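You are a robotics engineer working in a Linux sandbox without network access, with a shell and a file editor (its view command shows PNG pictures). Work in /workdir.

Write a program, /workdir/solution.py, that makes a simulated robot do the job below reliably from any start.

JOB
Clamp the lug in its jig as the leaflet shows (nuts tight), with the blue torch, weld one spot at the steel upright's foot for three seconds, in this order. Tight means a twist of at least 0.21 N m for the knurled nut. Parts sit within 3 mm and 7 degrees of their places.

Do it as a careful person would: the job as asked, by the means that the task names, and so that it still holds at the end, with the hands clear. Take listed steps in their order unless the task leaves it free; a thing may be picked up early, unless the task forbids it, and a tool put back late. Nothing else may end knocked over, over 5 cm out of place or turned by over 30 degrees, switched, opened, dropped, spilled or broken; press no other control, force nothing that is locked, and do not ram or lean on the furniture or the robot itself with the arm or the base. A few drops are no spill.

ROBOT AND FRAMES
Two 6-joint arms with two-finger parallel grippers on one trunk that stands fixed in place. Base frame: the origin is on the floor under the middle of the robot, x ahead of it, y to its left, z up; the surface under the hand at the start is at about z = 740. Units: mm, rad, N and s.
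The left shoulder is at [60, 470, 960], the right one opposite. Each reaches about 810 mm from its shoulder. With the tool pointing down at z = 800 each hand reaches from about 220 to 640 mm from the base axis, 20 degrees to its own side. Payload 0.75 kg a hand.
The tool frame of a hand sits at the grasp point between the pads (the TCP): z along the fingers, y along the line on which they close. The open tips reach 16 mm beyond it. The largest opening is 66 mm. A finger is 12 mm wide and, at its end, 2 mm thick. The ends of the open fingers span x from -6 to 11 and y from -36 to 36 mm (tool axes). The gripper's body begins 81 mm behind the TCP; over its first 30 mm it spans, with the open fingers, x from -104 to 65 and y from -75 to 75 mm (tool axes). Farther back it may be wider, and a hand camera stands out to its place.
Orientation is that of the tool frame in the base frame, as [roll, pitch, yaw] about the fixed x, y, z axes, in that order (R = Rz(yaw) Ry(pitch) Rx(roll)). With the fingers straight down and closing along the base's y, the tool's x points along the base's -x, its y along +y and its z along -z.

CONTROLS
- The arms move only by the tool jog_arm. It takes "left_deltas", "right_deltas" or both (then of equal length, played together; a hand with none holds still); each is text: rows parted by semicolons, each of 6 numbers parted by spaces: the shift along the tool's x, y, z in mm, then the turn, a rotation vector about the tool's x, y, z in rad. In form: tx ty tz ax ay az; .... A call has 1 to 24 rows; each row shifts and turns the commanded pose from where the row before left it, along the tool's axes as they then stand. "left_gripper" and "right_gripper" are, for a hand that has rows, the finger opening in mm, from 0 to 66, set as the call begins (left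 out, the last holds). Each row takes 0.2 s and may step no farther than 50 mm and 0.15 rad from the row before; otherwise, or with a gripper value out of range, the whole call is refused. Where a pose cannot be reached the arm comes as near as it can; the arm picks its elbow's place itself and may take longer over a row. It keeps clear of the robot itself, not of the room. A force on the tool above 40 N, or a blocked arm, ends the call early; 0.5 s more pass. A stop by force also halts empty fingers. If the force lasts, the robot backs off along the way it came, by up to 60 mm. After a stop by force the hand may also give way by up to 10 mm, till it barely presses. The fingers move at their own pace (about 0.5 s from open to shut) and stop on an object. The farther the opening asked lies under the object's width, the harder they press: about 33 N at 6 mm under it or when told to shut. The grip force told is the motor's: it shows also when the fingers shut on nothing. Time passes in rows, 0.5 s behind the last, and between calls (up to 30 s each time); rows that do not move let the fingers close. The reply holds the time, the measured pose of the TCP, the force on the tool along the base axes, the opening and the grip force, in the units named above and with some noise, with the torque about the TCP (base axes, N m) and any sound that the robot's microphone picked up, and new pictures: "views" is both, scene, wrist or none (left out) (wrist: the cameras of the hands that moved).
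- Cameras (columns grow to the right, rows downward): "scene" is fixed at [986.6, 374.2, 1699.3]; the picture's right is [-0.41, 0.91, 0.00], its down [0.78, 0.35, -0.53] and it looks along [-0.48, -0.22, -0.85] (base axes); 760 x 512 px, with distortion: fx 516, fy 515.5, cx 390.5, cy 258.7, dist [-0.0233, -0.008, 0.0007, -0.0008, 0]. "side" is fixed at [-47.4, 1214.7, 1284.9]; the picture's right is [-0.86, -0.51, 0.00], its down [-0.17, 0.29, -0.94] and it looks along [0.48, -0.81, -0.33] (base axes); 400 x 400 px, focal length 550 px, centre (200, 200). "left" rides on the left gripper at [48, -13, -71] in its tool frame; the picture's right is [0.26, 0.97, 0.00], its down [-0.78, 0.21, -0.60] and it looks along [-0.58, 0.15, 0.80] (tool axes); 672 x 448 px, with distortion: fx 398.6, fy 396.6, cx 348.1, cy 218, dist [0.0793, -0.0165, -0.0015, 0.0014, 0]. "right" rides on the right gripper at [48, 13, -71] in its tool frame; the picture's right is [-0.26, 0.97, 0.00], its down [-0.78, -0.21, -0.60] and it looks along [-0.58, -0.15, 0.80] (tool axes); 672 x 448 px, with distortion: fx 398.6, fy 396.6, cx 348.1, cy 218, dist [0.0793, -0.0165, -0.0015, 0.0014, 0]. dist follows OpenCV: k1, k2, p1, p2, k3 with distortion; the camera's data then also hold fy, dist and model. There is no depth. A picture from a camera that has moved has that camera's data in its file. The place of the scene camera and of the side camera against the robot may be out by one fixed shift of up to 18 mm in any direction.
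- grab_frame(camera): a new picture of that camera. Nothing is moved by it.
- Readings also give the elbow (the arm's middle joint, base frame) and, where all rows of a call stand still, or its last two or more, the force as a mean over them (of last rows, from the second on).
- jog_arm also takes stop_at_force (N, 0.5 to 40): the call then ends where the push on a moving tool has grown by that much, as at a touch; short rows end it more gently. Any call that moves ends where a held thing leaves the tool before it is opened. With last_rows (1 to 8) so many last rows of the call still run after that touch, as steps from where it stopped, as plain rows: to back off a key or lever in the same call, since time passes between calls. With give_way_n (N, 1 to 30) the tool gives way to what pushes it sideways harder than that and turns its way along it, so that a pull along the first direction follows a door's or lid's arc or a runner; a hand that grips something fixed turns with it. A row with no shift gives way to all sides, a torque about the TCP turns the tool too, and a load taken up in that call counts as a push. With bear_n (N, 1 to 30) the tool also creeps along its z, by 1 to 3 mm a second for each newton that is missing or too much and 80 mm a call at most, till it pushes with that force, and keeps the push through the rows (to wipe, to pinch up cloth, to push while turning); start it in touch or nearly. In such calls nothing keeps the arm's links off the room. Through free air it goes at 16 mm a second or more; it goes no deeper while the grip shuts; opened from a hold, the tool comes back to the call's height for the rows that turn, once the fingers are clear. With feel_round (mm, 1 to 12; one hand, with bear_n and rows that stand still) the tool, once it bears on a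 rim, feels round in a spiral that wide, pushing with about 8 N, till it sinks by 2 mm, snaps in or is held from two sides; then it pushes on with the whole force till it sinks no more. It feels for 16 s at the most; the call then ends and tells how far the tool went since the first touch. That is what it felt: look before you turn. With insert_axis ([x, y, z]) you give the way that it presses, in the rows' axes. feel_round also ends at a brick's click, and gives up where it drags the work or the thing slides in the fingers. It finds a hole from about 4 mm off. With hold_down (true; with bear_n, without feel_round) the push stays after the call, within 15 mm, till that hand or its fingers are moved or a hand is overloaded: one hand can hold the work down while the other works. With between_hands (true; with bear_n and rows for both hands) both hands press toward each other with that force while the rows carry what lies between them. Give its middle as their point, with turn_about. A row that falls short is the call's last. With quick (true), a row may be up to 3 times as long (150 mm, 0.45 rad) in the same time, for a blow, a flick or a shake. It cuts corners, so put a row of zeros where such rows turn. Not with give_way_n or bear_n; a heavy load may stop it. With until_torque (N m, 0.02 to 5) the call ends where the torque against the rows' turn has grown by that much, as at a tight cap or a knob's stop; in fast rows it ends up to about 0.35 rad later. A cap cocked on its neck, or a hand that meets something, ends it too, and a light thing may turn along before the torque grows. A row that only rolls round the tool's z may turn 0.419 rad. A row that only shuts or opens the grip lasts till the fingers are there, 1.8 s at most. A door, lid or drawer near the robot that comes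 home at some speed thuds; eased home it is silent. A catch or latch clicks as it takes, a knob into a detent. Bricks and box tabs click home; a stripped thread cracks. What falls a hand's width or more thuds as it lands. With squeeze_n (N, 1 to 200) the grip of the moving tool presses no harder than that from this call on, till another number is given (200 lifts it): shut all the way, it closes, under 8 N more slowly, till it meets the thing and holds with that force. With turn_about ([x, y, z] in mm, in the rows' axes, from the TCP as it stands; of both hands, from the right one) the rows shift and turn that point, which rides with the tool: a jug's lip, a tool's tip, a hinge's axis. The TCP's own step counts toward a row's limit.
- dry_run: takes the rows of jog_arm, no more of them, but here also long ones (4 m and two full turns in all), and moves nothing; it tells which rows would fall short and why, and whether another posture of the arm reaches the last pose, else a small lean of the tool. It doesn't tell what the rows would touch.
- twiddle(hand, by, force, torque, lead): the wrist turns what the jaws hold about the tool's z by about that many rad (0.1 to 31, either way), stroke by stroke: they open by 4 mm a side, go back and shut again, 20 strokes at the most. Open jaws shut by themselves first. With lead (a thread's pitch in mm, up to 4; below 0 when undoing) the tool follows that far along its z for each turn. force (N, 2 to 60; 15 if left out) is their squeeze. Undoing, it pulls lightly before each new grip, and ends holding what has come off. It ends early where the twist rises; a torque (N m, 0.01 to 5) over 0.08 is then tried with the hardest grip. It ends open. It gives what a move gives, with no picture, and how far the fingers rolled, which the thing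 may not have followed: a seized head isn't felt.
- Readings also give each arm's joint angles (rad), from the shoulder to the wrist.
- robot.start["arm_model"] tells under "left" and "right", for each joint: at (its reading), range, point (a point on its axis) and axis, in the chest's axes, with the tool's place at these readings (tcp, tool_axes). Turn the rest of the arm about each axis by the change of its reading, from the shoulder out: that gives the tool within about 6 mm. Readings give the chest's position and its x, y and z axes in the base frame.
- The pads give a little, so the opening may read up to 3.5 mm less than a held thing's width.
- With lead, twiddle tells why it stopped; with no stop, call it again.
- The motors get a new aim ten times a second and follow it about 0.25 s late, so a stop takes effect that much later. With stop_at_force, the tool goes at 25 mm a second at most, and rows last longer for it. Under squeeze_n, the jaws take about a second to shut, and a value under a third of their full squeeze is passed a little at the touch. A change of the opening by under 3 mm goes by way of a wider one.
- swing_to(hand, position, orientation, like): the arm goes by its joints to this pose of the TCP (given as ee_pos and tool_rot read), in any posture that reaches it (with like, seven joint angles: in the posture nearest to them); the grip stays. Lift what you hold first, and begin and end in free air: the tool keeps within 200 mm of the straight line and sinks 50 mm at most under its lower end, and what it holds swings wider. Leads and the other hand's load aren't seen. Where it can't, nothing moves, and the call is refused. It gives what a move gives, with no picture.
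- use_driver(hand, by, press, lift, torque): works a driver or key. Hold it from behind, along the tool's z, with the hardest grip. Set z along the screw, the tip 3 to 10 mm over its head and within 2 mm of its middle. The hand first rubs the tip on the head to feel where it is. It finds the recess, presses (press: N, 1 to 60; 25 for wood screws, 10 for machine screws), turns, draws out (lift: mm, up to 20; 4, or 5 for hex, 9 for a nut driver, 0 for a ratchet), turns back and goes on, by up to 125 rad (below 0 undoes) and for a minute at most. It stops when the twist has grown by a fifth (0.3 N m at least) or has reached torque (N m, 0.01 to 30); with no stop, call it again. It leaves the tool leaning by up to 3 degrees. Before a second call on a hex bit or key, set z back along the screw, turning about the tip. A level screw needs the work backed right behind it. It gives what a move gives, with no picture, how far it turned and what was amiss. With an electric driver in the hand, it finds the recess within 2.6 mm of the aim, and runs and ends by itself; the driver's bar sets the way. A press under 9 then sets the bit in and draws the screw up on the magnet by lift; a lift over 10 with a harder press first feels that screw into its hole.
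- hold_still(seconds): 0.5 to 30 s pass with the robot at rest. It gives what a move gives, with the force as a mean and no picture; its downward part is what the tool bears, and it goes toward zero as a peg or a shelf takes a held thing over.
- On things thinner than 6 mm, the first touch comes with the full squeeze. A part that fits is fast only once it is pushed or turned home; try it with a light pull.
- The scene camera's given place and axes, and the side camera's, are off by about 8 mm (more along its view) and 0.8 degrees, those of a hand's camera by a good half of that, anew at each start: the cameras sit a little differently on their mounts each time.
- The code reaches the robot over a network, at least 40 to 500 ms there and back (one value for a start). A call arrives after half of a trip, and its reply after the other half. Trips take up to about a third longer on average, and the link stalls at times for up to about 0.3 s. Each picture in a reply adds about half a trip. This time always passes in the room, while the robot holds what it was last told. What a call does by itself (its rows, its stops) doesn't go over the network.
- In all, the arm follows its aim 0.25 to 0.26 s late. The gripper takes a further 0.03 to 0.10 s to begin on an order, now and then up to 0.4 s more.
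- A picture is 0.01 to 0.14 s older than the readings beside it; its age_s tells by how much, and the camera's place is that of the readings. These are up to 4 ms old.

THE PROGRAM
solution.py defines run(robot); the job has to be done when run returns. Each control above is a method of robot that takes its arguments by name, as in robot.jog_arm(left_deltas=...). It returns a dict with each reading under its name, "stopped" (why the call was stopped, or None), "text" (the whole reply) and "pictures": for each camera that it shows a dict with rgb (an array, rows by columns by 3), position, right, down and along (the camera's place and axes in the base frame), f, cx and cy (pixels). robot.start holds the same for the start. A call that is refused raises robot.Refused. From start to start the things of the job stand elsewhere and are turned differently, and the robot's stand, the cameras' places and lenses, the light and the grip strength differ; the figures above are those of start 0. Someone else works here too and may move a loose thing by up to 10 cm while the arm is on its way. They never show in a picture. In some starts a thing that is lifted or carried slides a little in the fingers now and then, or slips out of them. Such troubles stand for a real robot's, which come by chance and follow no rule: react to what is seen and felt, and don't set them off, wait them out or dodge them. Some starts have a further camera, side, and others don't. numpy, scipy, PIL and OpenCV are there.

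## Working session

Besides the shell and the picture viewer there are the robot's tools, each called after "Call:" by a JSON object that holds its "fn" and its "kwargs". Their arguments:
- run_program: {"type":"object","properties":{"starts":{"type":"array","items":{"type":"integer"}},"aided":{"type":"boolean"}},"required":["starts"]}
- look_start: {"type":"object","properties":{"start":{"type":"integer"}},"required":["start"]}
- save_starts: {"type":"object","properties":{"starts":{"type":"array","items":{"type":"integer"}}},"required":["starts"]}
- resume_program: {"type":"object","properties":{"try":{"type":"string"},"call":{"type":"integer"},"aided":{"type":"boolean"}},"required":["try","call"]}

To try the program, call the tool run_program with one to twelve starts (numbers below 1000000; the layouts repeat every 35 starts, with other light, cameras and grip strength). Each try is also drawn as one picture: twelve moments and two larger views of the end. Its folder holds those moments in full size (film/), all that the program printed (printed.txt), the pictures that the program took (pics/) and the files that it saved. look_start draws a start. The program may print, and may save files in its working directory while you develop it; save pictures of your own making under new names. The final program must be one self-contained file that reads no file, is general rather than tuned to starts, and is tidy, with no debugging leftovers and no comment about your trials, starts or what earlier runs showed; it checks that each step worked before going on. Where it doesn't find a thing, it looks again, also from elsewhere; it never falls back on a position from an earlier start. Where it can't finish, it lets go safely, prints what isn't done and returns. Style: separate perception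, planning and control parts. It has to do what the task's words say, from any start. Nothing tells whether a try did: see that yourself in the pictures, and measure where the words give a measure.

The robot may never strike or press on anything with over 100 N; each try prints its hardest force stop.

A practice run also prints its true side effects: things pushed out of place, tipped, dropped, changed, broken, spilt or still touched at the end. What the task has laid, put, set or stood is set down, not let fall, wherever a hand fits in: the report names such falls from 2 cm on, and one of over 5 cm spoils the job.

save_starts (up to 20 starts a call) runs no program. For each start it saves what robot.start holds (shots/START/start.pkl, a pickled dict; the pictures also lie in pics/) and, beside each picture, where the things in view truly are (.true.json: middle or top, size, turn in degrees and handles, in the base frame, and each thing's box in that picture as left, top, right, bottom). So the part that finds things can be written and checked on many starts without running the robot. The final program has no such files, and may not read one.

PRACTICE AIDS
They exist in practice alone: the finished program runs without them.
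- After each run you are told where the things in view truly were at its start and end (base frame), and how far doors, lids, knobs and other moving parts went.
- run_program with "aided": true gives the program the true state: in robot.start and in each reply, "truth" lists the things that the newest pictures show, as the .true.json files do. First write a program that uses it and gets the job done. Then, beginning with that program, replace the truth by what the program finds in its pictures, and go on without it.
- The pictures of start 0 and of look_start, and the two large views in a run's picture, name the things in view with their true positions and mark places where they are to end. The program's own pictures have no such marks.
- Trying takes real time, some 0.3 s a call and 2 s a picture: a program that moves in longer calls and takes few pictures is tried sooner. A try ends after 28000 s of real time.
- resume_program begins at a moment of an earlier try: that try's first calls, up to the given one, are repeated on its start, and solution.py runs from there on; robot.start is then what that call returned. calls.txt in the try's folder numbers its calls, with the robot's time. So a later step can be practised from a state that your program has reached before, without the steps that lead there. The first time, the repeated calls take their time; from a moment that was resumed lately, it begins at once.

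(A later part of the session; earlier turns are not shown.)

Call:
{"fn": "run_program", "kwargs": {"starts": [1087,1089,1090,1091,1093,1097,1098,1099,1103,1106,1108,1111], "aided": true}}

```text
start 1087: the program ran to its end; ended at 1800 s after 629 calls; force stops 0; side effects: none; picture: runs/040_start1087/film.png
truly, at the start (base frame, mm): slotted plate middle [529.0, 316.0, 764.0], turned -82.0 degrees; steel upright middle [615.0, 389.0, 785.0], turned 8.0 degrees; gusset middle [624.0, 329.0, 771.0], turned -82.0 degrees; strap clamp middle [574.0, 165.0, 746.0], turned -158.0 degrees; gusset middle [633.0, 270.0, 771.0], turned -82.0 degrees; strap clamp middle [489.0, 80.0, 746.0], turned 160.0 degrees; knurled nut middle [344.0, -206.0, 749.0], turned 81.0 degrees; knurled nut middle [298.0, -400.0, 749.0], turned 178.0 degrees; blue torch middle [465.0, -360.0, 796.0], turned -90.0 degrees; blue torch trigger middle [465.0, -360.0, 835.0], slid to -0.0 (shut 0.0, open 5.0)
truly, at the end (base frame, mm): slotted plate middle [446.0, -80.0, 764.0], turned 0.0 degrees; steel upright middle [708.0, 256.0, 785.0], turned 9.0 degrees; gusset middle [624.0, 331.0, 771.0], turned -81.0 degrees; strap clamp middle [574.0, 165.0, 746.0], turned -158.0 degrees; gusset middle [633.0, 271.0, 771.0], turned -81.0 degrees; strap clamp middle [489.0, 80.0, 746.0], turned 160.0 degrees; knurled nut middle [344.0, -206.0, 749.0], turned 81.0 degrees; knurled nut middle [298.0, -400.0, 749.0], turned 178.0 degrees; blue torch middle [465.0, -360.0, 796.0], turned -90.0 degrees; leaflet middle [811.0, 200.0, 873.0], turned -93.0 degrees; blue torch trigger middle [465.0, -360.0, 835.0], slid to -0.0 (shut 0.0, open 5.0); slotted board middle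 [578.0, 324.0, 750.0], turned -81.0 degrees; blue torch hose middle [620.0, -511.0, 756.0]
truly, parts that move: blue torch trigger slides from 0 (shut) to 5 (open) mm: -0 at the start, -0 to -0 on the way, -0 at the end; tack welder switch turns from 0 (shut) to 90 (open) degrees: 90 at the start, 90 to 90 on the way, 90 at the end
robot.grab_frame(camera=self.hand)["pictures"][self.hand], Frame(self.tool), self.mount)
                ~~~~~~~~~~~~~~~~~~~~~^^^^^^^^^^^^^^^^^^
  File "solution.py", line 2339, in f
    if time.time() - s.t0 > LIMIT: raise RuntimeError('real time limit')
                                   ^^^^^^^^^^^^^^^^^^^^^^^^^^^^^^^^^^^^^
RuntimeError: real time limit
calls 629 pics 249 wait 1447 total 2101

start 1089: the program ran to its end; ended at 714 s after 383 calls; force stops 0; side effects: none; picture: runs/040_start1089/film.png
truly, at the start (base frame, mm): slotted plate middle [442.0, 354.0, 764.0], turned -78.0 degrees; steel upright middle [523.0, 433.0, 785.0], turned 12.0 degrees; gusset middle [536.0, 374.0, 771.0], turned -78.0 degrees; strap clamp middle [565.0, 139.0, 746.0], turned -129.0 degrees; gusset middle [549.0, 315.0, 771.0], turned -78.0 degrees; strap clamp middle [651.0, 71.0, 746.0], turned -133.0 degrees; knurled nut middle [346.0, -262.0, 749.0], turned -117.0 degrees; knurled nut middle [421.0, -440.0, 749.0], turned 150.0 degrees; blue torch middle [515.0, -311.0, 796.0], turned -90.0 degrees; slotted board middle [491.0, 364.0, 750.0], turned -78.0 degrees; blue torch trigger middle [515.0, -310.0, 835.0], slid to -0.0 (shut 0.0, open 5.0)
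truly, at the end (base frame, mm): slotted plate middle [495.0, -30.0, 764.0], turned 0.0 degrees; steel upright middle [495.0, -36.0, 796.0], turned 0.0 degrees; gusset middle [470.0, -17.0, 782.0], turned 0.0 degrees; strap clamp middle [565.0, 139.0, 746.0], turned -129.0 degrees; gusset middle [520.0, -17.0, 782.0], turned 0.0 degrees; strap clamp middle [651.0, 71.0, 746.0], turned -133.0 degrees; knurled nut middle [346.0, -262.0, 749.0], turned -117.0 degrees; knurled nut middle [421.0, -440.0, 749.0], turned 150.0 degrees; blue torch middle [515.0, -311.0, 796.0], turned -90.0 degrees; blue torch trigger middle [515.0, -310.0, 835.0], slid to -0.0 (shut 0.0, open 5.0); slotted board middle [488.0, 364.0, 750.0], turned -77.0 degrees; leaflet middle [858.0, 175.0, 873.0], turned -83.0 degrees; blue torch hose middle [669.0, -461.0, 756.0]
truly, parts that move: blue torch trigger slides from 0 (shut) to 5 (open) mm: -0 at the start, -0 to -0 on the way, -0 at the end; tack welder switch turns from 0 (shut) to 90 (open) degrees: 90 at the start, 90 to 90 on the way, 90 at the end
'0.82 749', '0.87 123'] F [ 7.3 -5.1 -3.1]
382 watch right moved [ 0.22 1.63 -0.03 0.23 0.06 0.02] ['0.85 197', '0.84 587', '0.79 58'] F [-4.1 -6.8 -0.9]
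382     gusset [-24.93 12.39 27.9 0.3 0.35 0.43] slip [0. 0. 0. 0. 0. 0.] TRUE [-25.  13.  42.] 0.0 0
382 SET gusset True 0.84 182 [ 0.07 0.09 -0.1 0.3 0.35 0.43]
== checkpoint step7 call 383 t=970
ALL DONE
calls 383 pics 153 wait 704 total 970

start 1090: the program ran to its end; ended at 1010 s after 432 calls; force stops 0; side effects: none; picture: runs/040_start1090/film.png
truly, at the start (base frame, mm): slotted plate middle [413.0, 325.0, 764.0], turned -53.0 degrees; steel upright middle [452.0, 430.0, 785.0], turned 37.0 degrees; gusset middle [489.0, 383.0, 771.0], turned -53.0 degrees; strap clamp middle [589.0, 70.0, 746.0], turned 167.0 degrees; gusset middle [525.0, 335.0, 771.0], turned -53.0 degrees; strap clamp middle [563.0, 179.0, 746.0], turned -144.0 degrees; knurled nut middle [336.0, -292.0, 749.0], turned -70.0 degrees; knurled nut middle [366.0, -513.0, 749.0], turned 22.0 degrees; blue torch middle [515.0, -310.0, 796.0], turned -90.0 degrees; slotted board middle [452.0, 355.0, 750.0], turned -53.0 degrees; blue torch trigger middle [515.0, -310.0, 835.0], slid to -0.0 (shut 0.0, open 5.0)
truly, at the end (base frame, mm): slotted plate middle [495.0, -30.0, 764.0], turned 0.0 degrees; steel upright middle [495.0, -36.0, 796.0], turned -180.0 degrees; gusset middle [570.0, 141.0, 743.0], turned -95.0 degrees; strap clamp middle [589.0, 70.0, 746.0], turned 168.0 degrees; gusset middle [520.0, -17.0, 782.0], turned 0.0 degrees; strap clamp middle [562.0, 179.0, 746.0], turned -146.0 degrees; knurled nut middle [336.0, -292.0, 749.0], turned -70.0 degrees; knurled nut middle [366.0, -513.0, 749.0], turned 22.0 degrees; blue torch middle [515.0, -310.0, 796.0], turned -90.0 degrees; slotted board middle [449.0, 355.0, 750.0], turned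 -52.0 degrees; blue torch trigger middle [515.0, -310.0, 835.0], slid to -0.0 (shut 0.0, open 5.0); blue torch hose middle [670.0, -461.0, 756.0]
truly, parts that move: blue torch trigger slides from 0 (shut) to 5 (open) mm: -0 at the start, -0 to -0 on the way, -0 at the end; tack welder switch turns from 0 (shut) to 90 (open) degrees: 90 at the start, 90 to 90 on the way, 90 at the end
 -49.07] moved [-2.96 -3.79 0.12 0. -0.01 0.68] 0.56 86 0.56 86 TRUE [ 75. 171.   3.] -95.0 90
425 locate gusset [205.34 359.85 17.05 -71.77 -24.42 -53.29] moved [-0.52 2.72 -0.39 -0.38 -0.1 -4.95] 0.36 104 0.36 104 TRUE [ 75. 171.   3.] -95.0 90
425 TROUBLE the gusset has moved
== checkpoint trouble call 425 t=1299
GAVE UP [7] the gusset has moved
ALL DONE
calls 432 pics 178 wait 867 total 1307

start 1091: the program ran to its end; ended at 1065 s after 525 calls; force stops 0; side effects: none; picture: runs/040_start1091/film.png
truly, at the start (base frame, mm): slotted plate middle [484.0, 395.0, 764.0], turned -89.0 degrees; steel upright middle [577.0, 458.0, 785.0], turned 1.0 degrees; gusset middle [580.0, 398.0, 771.0], turned -89.0 degrees; strap clamp middle [398.0, 182.0, 746.0], turned 28.0 degrees; gusset middle [581.0, 338.0, 771.0], turned -89.0 degrees; strap clamp middle [578.0, 183.0, 746.0], turned -6.0 degrees; knurled nut middle [335.0, -316.0, 749.0], turned 113.0 degrees; knurled nut middle [405.0, -465.0, 749.0], turned -58.0 degrees; blue torch middle [515.0, -261.0, 796.0], turned -90.0 degrees; blue torch trigger middle [515.0, -260.0, 835.0], slid to -0.0 (shut 0.0, open 5.0)
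truly, at the end (base frame, mm): slotted plate middle [495.0, 20.0, 764.0], turned 0.0 degrees; steel upright middle [496.0, 13.0, 796.0], turned 0.0 degrees; gusset middle [521.0, 32.0, 782.0], turned 0.0 degrees; strap clamp middle [398.0, 182.0, 746.0], turned 28.0 degrees; gusset middle [470.0, 33.0, 782.0], turned 1.0 degrees; strap clamp middle [578.0, 183.0, 746.0], turned -6.0 degrees; knurled nut middle [335.0, -316.0, 749.0], turned 113.0 degrees; knurled nut middle [405.0, -465.0, 749.0], turned -58.0 degrees; blue torch middle [515.0, -261.0, 796.0], turned -90.0 degrees; blue torch trigger middle [515.0, -260.0, 835.0], slid to -0.0 (shut 0.0, open 5.0); slotted board middle [532.0, 412.0, 750.0], turned -92.0 degrees; leaflet middle [768.0, 353.0, 873.0], turned -83.0 degrees; blue torch hose middle [669.0, -411.0, 756.0]
truly, parts that move: blue torch trigger slides from 0 (shut) to 5 (open) mm: -0 at the start, -0 to -0 on the way, -0 at the end; tack welder switch turns from 0 (shut) to 90 (open) degrees: 90 at the start, 90 to 90 on the way, 90 at the end
'0.85 723', '0.81 79'] F [ 3.7 -4.8 -2.4]
524 watch right moved [ 0.54 2.63 0.6 0.1 -0. 0.09] ['0.78 230', '0.83 571', '0.79 46'] F [-2.7 -5.4 1.2]
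524     gusset [-25.19 12.98 27.37 -0.15 0.  2.01] slip [0. 0. 0. 0. 0. 0.] TRUE [-25.  13.  42.] 1.0 0
524 SET gusset True 0.80 125 [-0.19 0.68 -0.63 -0.15 0. 2.01]
== checkpoint step7 call 525 t=1389
ALL DONE
calls 525 pics 192 wait 1016 total 1389

start 1093: the program ran to its end; ended at 811 s after 369 calls; force stops 0; side effects: none; picture: runs/040_start1093/film.png
truly, at the start (base frame, mm): slotted plate middle [464.0, 304.0, 764.0], turned -71.0 degrees; steel upright middle [533.0, 392.0, 785.0], turned 19.0 degrees; gusset middle [554.0, 336.0, 771.0], turned -71.0 degrees; strap clamp middle [415.0, 52.0, 746.0], turned -55.0 degrees; gusset middle [574.0, 280.0, 771.0], turned -71.0 degrees; strap clamp middle [523.0, 77.0, 746.0], turned 147.0 degrees; knurled nut middle [437.0, -316.0, 749.0], turned 94.0 degrees; knurled nut middle [342.0, -381.0, 749.0], turned 8.0 degrees; blue torch middle [465.0, -361.0, 796.0], turned -90.0 degrees; blue torch trigger middle [465.0, -360.0, 835.0], slid to -0.0 (shut 0.0, open 5.0)
truly, at the end (base frame, mm): slotted plate middle [445.0, -80.0, 764.0], turned 0.0 degrees; steel upright middle [445.0, -86.0, 796.0], turned -1.0 degrees; gusset middle [465.0, 292.0, 757.0], turned -67.0 degrees; strap clamp middle [415.0, 52.0, 746.0], turned -55.0 degrees; gusset middle [470.0, -67.0, 782.0], turned 0.0 degrees; strap clamp middle [523.0, 77.0, 746.0], turned 147.0 degrees; knurled nut middle [437.0, -316.0, 749.0], turned 94.0 degrees; knurled nut middle [342.0, -381.0, 749.0], turned 8.0 degrees; blue torch middle [465.0, -361.0, 796.0], turned -90.0 degrees; blue torch trigger middle [465.0, -360.0, 835.0], slid to -0.0 (shut 0.0, open 5.0); slotted board middle [510.0, 321.0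, 750.0], turned -70.0 degrees; blue torch hose middle [619.0, -511.0, 756.0]
truly, parts that move: blue torch trigger slides from 0 (shut) to 5 (open) mm: -0 at the start, -0 to -0 on the way, -0 at the end
 checkpoint trouble call 363 t=1065
== checkpoint recovered call 365 t=1079
365 TROUBLE no hand can bring the gusset to its seat
== checkpoint trouble call 365 t=1108
== checkpoint recovered call 367 t=1122
367 TROUBLE no hand can bring the gusset to its seat
== checkpoint trouble call 367 t=1143
GAVE UP [7] no hand can bring the gusset to its seat
ALL DONE
calls 369 pics 140 wait 739 total 1154

start 1097: the program ran to its end; ended at 635 s after 315 calls; force stops 0; side effects: none; picture: runs/040_start1097/film.png
truly, at the start (base frame, mm): slotted plate middle [499.0, 421.0, 764.0], turned -67.0 degrees; steel upright middle [563.0, 513.0, 785.0], turned 23.0 degrees; gusset middle [587.0, 458.0, 771.0], turned -67.0 degrees; strap clamp middle [411.0, 142.0, 746.0], turned -154.0 degrees; gusset middle [611.0, 403.0, 771.0], turned -67.0 degrees; strap clamp middle [496.0, 170.0, 746.0], turned -167.0 degrees; knurled nut middle [429.0, -226.0, 749.0], turned -136.0 degrees; knurled nut middle [415.0, -431.0, 749.0], turned 110.0 degrees; blue torch middle [565.0, -260.0, 796.0], turned -90.0 degrees; blue torch trigger middle [565.0, -260.0, 835.0], slid to -0.0 (shut 0.0, open 5.0); slotted board middle [545.0, 440.0, 750.0], turned -67.0 degrees
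truly, at the end (base frame, mm): slotted plate middle [545.0, 20.0, 764.0], turned 0.0 degrees; steel upright middle [544.0, 14.0, 796.0], turned 0.0 degrees; gusset middle [519.0, 33.0, 782.0], turned 0.0 degrees; strap clamp middle [411.0, 142.0, 746.0], turned -154.0 degrees; gusset middle [570.0, 33.0, 782.0], turned 1.0 degrees; strap clamp middle [496.0, 170.0, 746.0], turned -167.0 degrees; knurled nut middle [429.0, -226.0, 749.0], turned -136.0 degrees; knurled nut middle [415.0, -431.0, 749.0], turned 110.0 degrees; blue torch middle [565.0, -260.0, 796.0], turned -90.0 degrees; blue torch trigger middle [565.0, -260.0, 835.0], slid to -0.0 (shut 0.0, open 5.0); leaflet middle [854.0, 292.0, 873.0], turned -85.0 degrees; slotted board middle [545.0, 440.0, 750.0], turned -66.0 degrees
truly, parts that move: blue torch trigger slides from 0 (shut) to 5 (open) mm: -0 at the start, -0 to -0 on the way, -0 at the end; tack welder switch turns from 0 (shut) to 90 (open) degrees: 90 at the start, 90 to 90 on the way, 90 at the end
.76 1038', '0.68 127'] F [ 7.9 -5.8 -1.8]
314 watch right moved [0.73 2.31 1.19 0.07 0.06 0.23] ['0.82 276', '0.84 543', '0.87 23'] F [-4.4 -4.4 1.4]
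314     gusset [-25.24 12.6 27.88 0.32 0.21 -0.65] slip [0. 0. 0. 0. 0. 0.] TRUE [-26.  13.  42.] 0.0 0
314 SET gusset True 0.71 150 [-0.24 0.3 -0.12 0.32 0.21 -0.65]
== checkpoint step7 call 315 t=844
ALL DONE
calls 315 pics 127 wait 622 total 844

start 1098: the program ran to its end; ended at 1145 s after 506 calls; force stops 0; side effects: none; picture: runs/040_start1098/film.png
truly, at the start (base frame, mm): slotted plate middle [408.0, 259.0, 764.0], turned -54.0 degrees; steel upright middle [450.0, 364.0, 785.0], turned 36.0 degrees; gusset middle [486.0, 315.0, 771.0], turned -54.0 degrees; strap clamp middle [374.0, 49.0, 746.0], turned 27.0 degrees; gusset middle [521.0, 266.0, 771.0], turned -54.0 degrees; strap clamp middle [567.0, 43.0, 746.0], turned -79.0 degrees; knurled nut middle [323.0, -348.0, 749.0], turned 130.0 degrees; knurled nut middle [299.0, -439.0, 749.0], turned 120.0 degrees; blue torch middle [465.0, -361.0, 796.0], turned -90.0 degrees; blue torch trigger middle [465.0, -360.0, 835.0], slid to -0.0 (shut 0.0, open 5.0); slotted board middle [449.0, 289.0, 750.0], turned -54.0 degrees
truly, at the end (base frame, mm): slotted plate middle [445.0, -80.0, 764.0], turned 0.0 degrees; steel upright middle [445.0, -86.0, 796.0], turned 0.0 degrees; gusset middle [420.0, -67.0, 782.0], turned 1.0 degrees; strap clamp middle [374.0, 49.0, 746.0], turned 27.0 degrees; gusset middle [470.0, -67.0, 782.0], turned 0.0 degrees; strap clamp middle [567.0, 43.0, 746.0], turned -79.0 degrees; knurled nut middle [323.0, -348.0, 749.0], turned 130.0 degrees; knurled nut middle [299.0, -439.0, 749.0], turned 120.0 degrees; blue torch middle [465.0, -361.0, 796.0], turned -90.0 degrees; blue torch trigger middle [465.0, -360.0, 835.0], slid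 to -0.0 (shut 0.0, open 5.0); slotted board middle [453.0, 277.0, 750.0], turned -50.0 degrees; blue torch hose middle [619.0, -511.0, 756.0]; leaflet middle [832.0, 153.0, 873.0], turned -77.0 degrees
truly, parts that move: blue torch trigger slides from 0 (shut) to 5 (open) mm: -0 at the start, -0 to -0 on the way, -0 at the end
799', '0.86 108'] F [ 1.1 -1.2 -0.2]
505 watch right moved [-2.19 -0.75 -3.38 -0.29 0.33 0.09] ['0.67 228', '0.74 593', '0.84 42'] F [0.8 0.6 1.9]
505     gusset [-25.56 12.67 27.37 0.26 0.32 0.79] slip [0. 0. 0. 0. 0. 0.] TRUE [-25.  13.  42.] 1.0 0
505 SET gusset True 0.85 150 [-0.56 0.37 -0.63 0.26 0.32 0.79]
== checkpoint step7 call 506 t=1365
ALL DONE
calls 506 pics 188 wait 1015 total 1365

start 1099: the program ran to its end; ended at 599 s after 311 calls; force stops 0; side effects: none; picture: runs/040_start1099/film.png
truly, at the start (base frame, mm): slotted plate middle [446.0, 432.0, 764.0], turned -109.0 degrees; steel upright middle [555.0, 457.0, 785.0], turned -19.0 degrees; gusset middle [536.0, 401.0, 771.0], turned -109.0 degrees; strap clamp middle [463.0, 240.0, 746.0], turned -41.0 degrees; gusset middle [517.0, 344.0, 771.0], turned -109.0 degrees; strap clamp middle [492.0, 136.0, 746.0], turned 154.0 degrees; knurled nut middle [450.0, -121.0, 749.0], turned -2.0 degrees; knurled nut middle [453.0, -272.0, 749.0], turned 162.0 degrees; blue torch middle [565.0, -261.0, 796.0], turned -90.0 degrees; blue torch trigger middle [565.0, -260.0, 835.0], slid to -0.0 (shut 0.0, open 5.0); slotted board middle [493.0, 416.0, 750.0], turned -109.0 degrees
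truly, at the end (base frame, mm): slotted plate middle [545.0, 20.0, 764.0], turned 0.0 degrees; steel upright middle [544.0, 13.0, 796.0], turned 0.0 degrees; gusset middle [520.0, 33.0, 782.0], turned 0.0 degrees; strap clamp middle [463.0, 240.0, 746.0], turned -41.0 degrees; gusset middle [570.0, 32.0, 782.0], turned 0.0 degrees; strap clamp middle [492.0, 136.0, 746.0], turned 154.0 degrees; knurled nut middle [450.0, -121.0, 749.0], turned -2.0 degrees; knurled nut middle [453.0, -272.0, 749.0], turned 162.0 degrees; blue torch middle [565.0, -261.0, 796.0], turned -90.0 degrees; blue torch trigger middle [565.0, -260.0, 835.0], slid to -0.0 (shut 0.0, open 5.0); slotted board middle [493.0, 415.0, 750.0], turned -109.0 degrees; leaflet middle [849.0, 287.0, 873.0], turned -74.0 degrees
truly, parts that move: blue torch trigger slides from 0 (shut) to 5 (open) mm: -0 at the start, -0 to -0 on the way, -0 at the end
, '0.81 778', '0.83 73'] F [10.9 -7.2 -2.7]
310 watch right moved [0.93 1.63 0.29 0.28 0.21 0.18] ['0.79 229', '0.85 577', '0.85 45'] F [-3.2 -5.8 0.8]
310     gusset [-24.62 12.7 27.43 0.08 0.47 0.36] slip [0. 0. 0. 0. 0. 0.] TRUE [-25.  13.  42.] 0.0 0
310 SET gusset True 0.84 119 [ 0.38 0.4 -0.57 0.08 0.47 0.36]
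== checkpoint step7 call 311 t=838
ALL DONE
calls 311 pics 136 wait 601 total 838

start 1103: the program ran to its end; ended at 1347 s after 883 calls; force stops 0; side effects: lj gusset0 is still touched; picture: runs/040_start1103/film.png
truly, at the start (base frame, mm): slotted plate middle [524.0, 405.0, 764.0], turned -111.0 degrees; steel upright middle [634.0, 427.0, 785.0], turned -21.0 degrees; gusset middle [614.0, 371.0, 771.0], turned -111.0 degrees; strap clamp middle [391.0, 125.0, 746.0], turned 69.0 degrees; gusset middle [592.0, 315.0, 771.0], turned -111.0 degrees; strap clamp middle [425.0, 204.0, 746.0], turned 87.0 degrees; knurled nut middle [367.0, -402.0, 749.0], turned 6.0 degrees; knurled nut middle [503.0, -497.0, 749.0], turned -102.0 degrees; blue torch middle [515.0, -311.0, 796.0], turned -90.0 degrees; blue torch trigger middle [515.0, -310.0, 835.0], slid to -0.0 (shut 0.0, open 5.0); slotted board middle [571.0, 387.0, 750.0], turned -111.0 degrees
truly, at the end (base frame, mm): slotted plate middle [495.0, -30.0, 764.0], turned 0.0 degrees; steel upright middle [496.0, -37.0, 796.0], turned 180.0 degrees; gusset middle [471.0, -17.0, 797.0], turned 0.0 degrees; strap clamp middle [389.0, 124.0, 746.0], turned 70.0 degrees; gusset middle [520.0, -18.0, 782.0], turned 0.0 degrees; strap clamp middle [425.0, 204.0, 746.0], turned 88.0 degrees; knurled nut middle [367.0, -402.0, 749.0], turned 6.0 degrees; knurled nut middle [503.0, -497.0, 749.0], turned -102.0 degrees; blue torch middle [515.0, -311.0, 796.0], turned -90.0 degrees; blue torch trigger middle [515.0, -310.0, 835.0], slid to -0.0 (shut 0.0, open 5.0); leaflet middle [843.0, 163.0, 873.0], turned -79.0 degrees; slotted board middle [559.0, 380.0, 750.0], turned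 -110.0 degrees
truly, parts that move: blue torch trigger slides from 0 (shut) to 5 (open) mm: -0 at the start, -0 to -0 on the way, -0 at the end; tack welder switch turns from 0 (shut) to 90 (open) degrees: 90 at the start, 90 to 90 on the way, 90 at the end
robot.grab_frame(camera=self.hand)["pictures"][self.hand], Frame(self.tool), self.mount)
                ~~~~~~~~~~~~~~~~~~~~~^^^^^^^^^^^^^^^^^^
  File "solution.py", line 2339, in f
    if time.time() - s.t0 > LIMIT: raise RuntimeError('real time limit')
                                   ^^^^^^^^^^^^^^^^^^^^^^^^^^^^^^^^^^^^^
RuntimeError: real time limit
calls 883 pics 424 wait 1549 total 2100

start 1106: the program ran to its end; ended at 852 s after 448 calls; force stops 0; side effects: none; picture: runs/040_start1106/film.png
truly, at the start (base frame, mm): slotted plate middle [352.0, 358.0, 764.0], turned -103.0 degrees; steel upright middle [458.0, 395.0, 785.0], turned -13.0 degrees; gusset middle [445.0, 336.0, 771.0], turned -103.0 degrees; strap clamp middle [498.0, 180.0, 746.0], turned 38.0 degrees; gusset middle [431.0, 278.0, 771.0], turned -103.0 degrees; strap clamp middle [651.0, 129.0, 746.0], turned -80.0 degrees; knurled nut middle [284.0, -279.0, 749.0], turned 171.0 degrees; knurled nut middle [438.0, -459.0, 749.0], turned -109.0 degrees; blue torch middle [465.0, -261.0, 796.0], turned -90.0 degrees; blue torch trigger middle [465.0, -260.0, 835.0], slid to -0.0 (shut 0.0, open 5.0); slotted board middle [400.0, 347.0, 750.0], turned -103.0 degrees
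truly, at the end (base frame, mm): slotted plate middle [445.0, 20.0, 764.0], turned 0.0 degrees; steel upright middle [446.0, 14.0, 796.0], turned -180.0 degrees; gusset middle [420.0, 32.0, 782.0], turned 1.0 degrees; strap clamp middle [498.0, 180.0, 746.0], turned 38.0 degrees; gusset middle [470.0, 33.0, 782.0], turned 1.0 degrees; strap clamp middle [651.0, 129.0, 746.0], turned -80.0 degrees; knurled nut middle [284.0, -279.0, 749.0], turned 171.0 degrees; knurled nut middle [438.0, -459.0, 749.0], turned -109.0 degrees; blue torch middle [465.0, -261.0, 796.0], turned -90.0 degrees; slotted board middle [400.0, 347.0, 750.0], turned -103.0 degrees; blue torch trigger middle [465.0, -260.0, 835.0], slid to -0.0 (shut 0.0, open 5.0); blue torch hose middle [619.0, -411.0, 756.0]; leaflet middle [834.0, 206.0, 873.0], turned -84.0 degrees
truly, parts that move: blue torch trigger slides from 0 (shut) to 5 (open) mm: -0 at the start, -0 to -0 on the way, -0 at the end; tack welder switch turns from 0 (shut) to 90 (open) degrees: 90 at the start, 90 to 90 on the way, 90 at the end
 743', '0.86 124'] F [-1. -0.1 0.4]
447 watch right moved [-1.1 -1.19 -3.84 -0.55 0.21 -0.01] ['0.85 255', '0.85 651', '0.86 39'] F [-0.1 0.2 1.9]
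447     gusset [-24.96 12.23 27.72 -0.1 0.47 0.75] slip [0. 0. 0. 0. 0. 0.] TRUE [-25.  12.  42.] 1.0 0
447 SET gusset True 0.86 163 [ 0.04 -0.07 -0.28 -0.1 0.47 0.75]
== checkpoint step7 call 448 t=1140
ALL DONE
calls 448 pics 178 wait 801 total 1140

start 1108: the program ran to its end; ended at 1261 s after 507 calls; force stops 0; side effects: none; picture: runs/040_start1108/film.png
truly, at the start (base frame, mm): slotted plate middle [365.0, 386.0, 764.0], turned -56.0 degrees; steel upright middle [411.0, 489.0, 785.0], turned 34.0 degrees; gusset middle [445.0, 440.0, 771.0], turned -56.0 degrees; strap clamp middle [392.0, 155.0, 746.0], turned 101.0 degrees; gusset middle [478.0, 390.0, 771.0], turned -56.0 degrees; strap clamp middle [582.0, 225.0, 746.0], turned -108.0 degrees; knurled nut middle [357.0, -130.0, 749.0], turned 36.0 degrees; knurled nut middle [373.0, -339.0, 749.0], turned 58.0 degrees; blue torch middle [465.0, -260.0, 796.0], turned -90.0 degrees; blue torch trigger middle [465.0, -260.0, 835.0], slid to -0.0 (shut 0.0, open 5.0); slotted board middle [407.0, 414.0, 750.0], turned -56.0 degrees
truly, at the end (base frame, mm): slotted plate middle [444.0, 20.0, 764.0], turned 0.0 degrees; steel upright middle [449.0, 190.0, 743.0], turned -114.0 degrees; gusset middle [419.0, 33.0, 782.0], turned 1.0 degrees; strap clamp middle [392.0, 155.0, 746.0], turned 101.0 degrees; gusset middle [469.0, 34.0, 782.0], turned 0.0 degrees; strap clamp middle [582.0, 225.0, 746.0], turned -108.0 degrees; knurled nut middle [357.0, -130.0, 749.0], turned 36.0 degrees; knurled nut middle [373.0, -339.0, 749.0], turned 58.0 degrees; blue torch middle [465.0, -260.0, 796.0], turned -90.0 degrees; slotted board middle [406.0, 415.0, 750.0], turned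 -56.0 degrees; leaflet middle [770.0, 226.0, 873.0], turned -92.0 degrees; blue torch hose middle [620.0, -411.0, 756.0]
truly, parts that move: blue torch trigger slides from 0 (shut) to 5 (open) mm: -0 at the start, -0 to -0 on the way, -0 at the end; tack welder switch turns from 0 (shut) to 90 (open) degrees: 90 at the start, 90 to 90 on the way, 90 at the end
7', '0.79 123'] F [ 2.6 -1.9 -2.7]
506 watch right moved [-0.8 -1.88 -4.79 -0.28 0.29 -0.03] ['0.79 222', '0.83 595', '0.79 72'] F [0.2 0.7 1.3]
506     gusset [-24.89 12.33 27.72 0.57 0.65 -0.31] slip [0. 0. 0. 0. 0. 0.] TRUE [-26.  13.  42.] 1.0 0
506 SET gusset True 0.79 195 [ 0.11 0.03 -0.28 0.57 0.65 -0.31]
== checkpoint step7 call 507 t=1527
ALL DONE
calls 507 pics 205 wait 1015 total 1527

start 1111: the program ran to its end; ended at 640 s after 355 calls; force stops 0; side effects: none; picture: runs/040_start1111/film.png
truly, at the start (base frame, mm): slotted plate middle [489.0, 357.0, 764.0], turned -76.0 degrees; steel upright middle [567.0, 438.0, 785.0], turned 14.0 degrees; gusset middle [582.0, 380.0, 771.0], turned -76.0 degrees; strap clamp middle [459.0, 131.0, 746.0], turned 11.0 degrees; gusset middle [597.0, 322.0, 771.0], turned -76.0 degrees; strap clamp middle [556.0, 163.0, 746.0], turned 16.0 degrees; knurled nut middle [598.0, -232.0, 749.0], turned -66.0 degrees; knurled nut middle [412.0, -253.0, 749.0], turned -113.0 degrees; blue torch middle [515.0, -311.0, 796.0], turned -90.0 degrees
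truly, at the end (base frame, mm): slotted plate middle [495.0, -30.0, 764.0], turned 0.0 degrees; steel upright middle [495.0, -36.0, 796.0], turned -180.0 degrees; gusset middle [470.0, -18.0, 782.0], turned 0.0 degrees; strap clamp middle [459.0, 131.0, 746.0], turned 11.0 degrees; gusset middle [520.0, -18.0, 782.0], turned 0.0 degrees; strap clamp middle [556.0, 163.0, 746.0], turned 16.0 degrees; knurled nut middle [598.0, -232.0, 749.0], turned -66.0 degrees; knurled nut middle [412.0, -253.0, 749.0], turned -113.0 degrees; blue torch middle [515.0, -311.0, 796.0], turned -90.0 degrees; blue torch trigger middle [515.0, -310.0, 835.0], slid to -0.0 (shut 0.0, open 5.0); slotted board middle [535.0, 369.0, 750.0], turned -75.0 degrees; leaflet middle [829.0, 191.0, 873.0], turned -98.0 degrees; blue torch hose middle [669.0, -461.0, 756.0]
truly, parts that move: blue torch trigger slides from 0 (shut) to 5 (open) mm: -0 at the start, -0 to -0 on the way, -0 at the end; tack welder switch turns from 0 (shut) to 90 (open) degrees: 90 at the start, 90 to 90 on the way, 90 at the end
.79 807', '0.84 99'] F [-0.8 0.2 -0.3]
354 watch right moved [-1.63 -0.83 -3.69 -0.58 0.31 -0.19] ['0.86 224', '0.88 621', '0.89 40'] F [0.8 0.8 2.5]
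354     gusset [-25.26 12.34 27.71 0.15 0.33 0.17] slip [0. 0. 0. 0. 0. 0.] TRUE [-25.  12.  42.] 0.0 0
354 SET gusset True 0.85 140 [-0.26 0.04 -0.29 0.15 0.33 0.17]
== checkpoint step7 call 355 t=891
ALL DONE
calls 355 pics 138 wait 640 total 891
```

```bash
cd /workdir; ls; ls runs | tail -20; wc -l src/*; cat rc; cat exp/m_5.py
```

```text
al.py
ba.py
build.py
dbg
dev.py
dg
exp
old
pics
pr
rc
runs
shots
shp.py
solution.py
src
src_bak_028
src_bak_035
src_bak_036
start0
sub.py
tile.py
tmp
viz.py
039_start1094
039_start1095
039_start1096
039_start1100
039_start1102
039_start1105
039_start1107
039_start1113
040_start1087
040_start1089
040_start1090
040_start1091
040_start1093
040_start1097
040_start1098
040_start1099
040_start1103
040_start1106
040_start1108
040_start1111
   184 src/a_geom.py
   161 src/b_shapes.py
   327 src/c_fit.py
    68 src/d_hand.py
   150 src/e_model.py
   312 src/f_bench.py
   431 src/g_plan.py
   180 src/h_arm.py
   496 src/j_job.py
    17 src/z_run.py
  2326 total
#!/bin/bash
# recovery digest: ./rc runs/038*
for d in "$@"; do echo "--- $d"; grep -E "DROP|TROUBLE|GAVE|MOVE|gripped|PATCHES|choose.*'.*'.*'.*'.*'|SET|Error|ALL DONE|STOP.*force" $d/printed.txt | awk '/DROP|PATCHES|TROUBLE/{f=1} f' | sed "s/  */ /g; s/'//g; s/\] \[[^]]*\] TRUE/] TRUE/; s/\.\([0-9]\)[0-9]* \([-0-9]\)/.\1 \2/g" | cut -c1-${W:-170} | uniq -f1 | head -${H:-30}; done

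LIMIT=2100
_bring=Job.bring
TODO={}
def bring(job,move,*a,**k):
    if move.thing.kind in TODO:
        f=TODO.pop(move.thing.kind); arm=move.arm
        stops=job.planner.route(arm, within_reach(arm, shift(0,0,75)@move.goal@inv(arm.hold)))
        arm.swing(stops[0], stops[0]*(1-f)+stops[1]*f); note('DROP',move.thing.kind.name,six(move.thing.place))
        f+=0.12
        try: arm.swing(stops[0]*(1-f)+stops[1]*f,opening=30)
        finally: arm.grip(0); arm.grip(0)
    return _bring(job,move,*a,**k)
Job.bring=bring
def body(job):
    rng=np.random.default_rng(int(abs(REC.start['left_ee_pos'][0])*10))
    if not STATE: TODO.update({UPRIGHT:0.85*rng.uniform(0,1)**2,GUSSET:0.85*rng.uniform(0,1)**2})
    for ks in ([0],[5],[6],[7]):
        try: do(job,ks)
        except Trouble as t: print('GAVE UP',ks,t); job.free_hands()
    print('ALL DONE')
```

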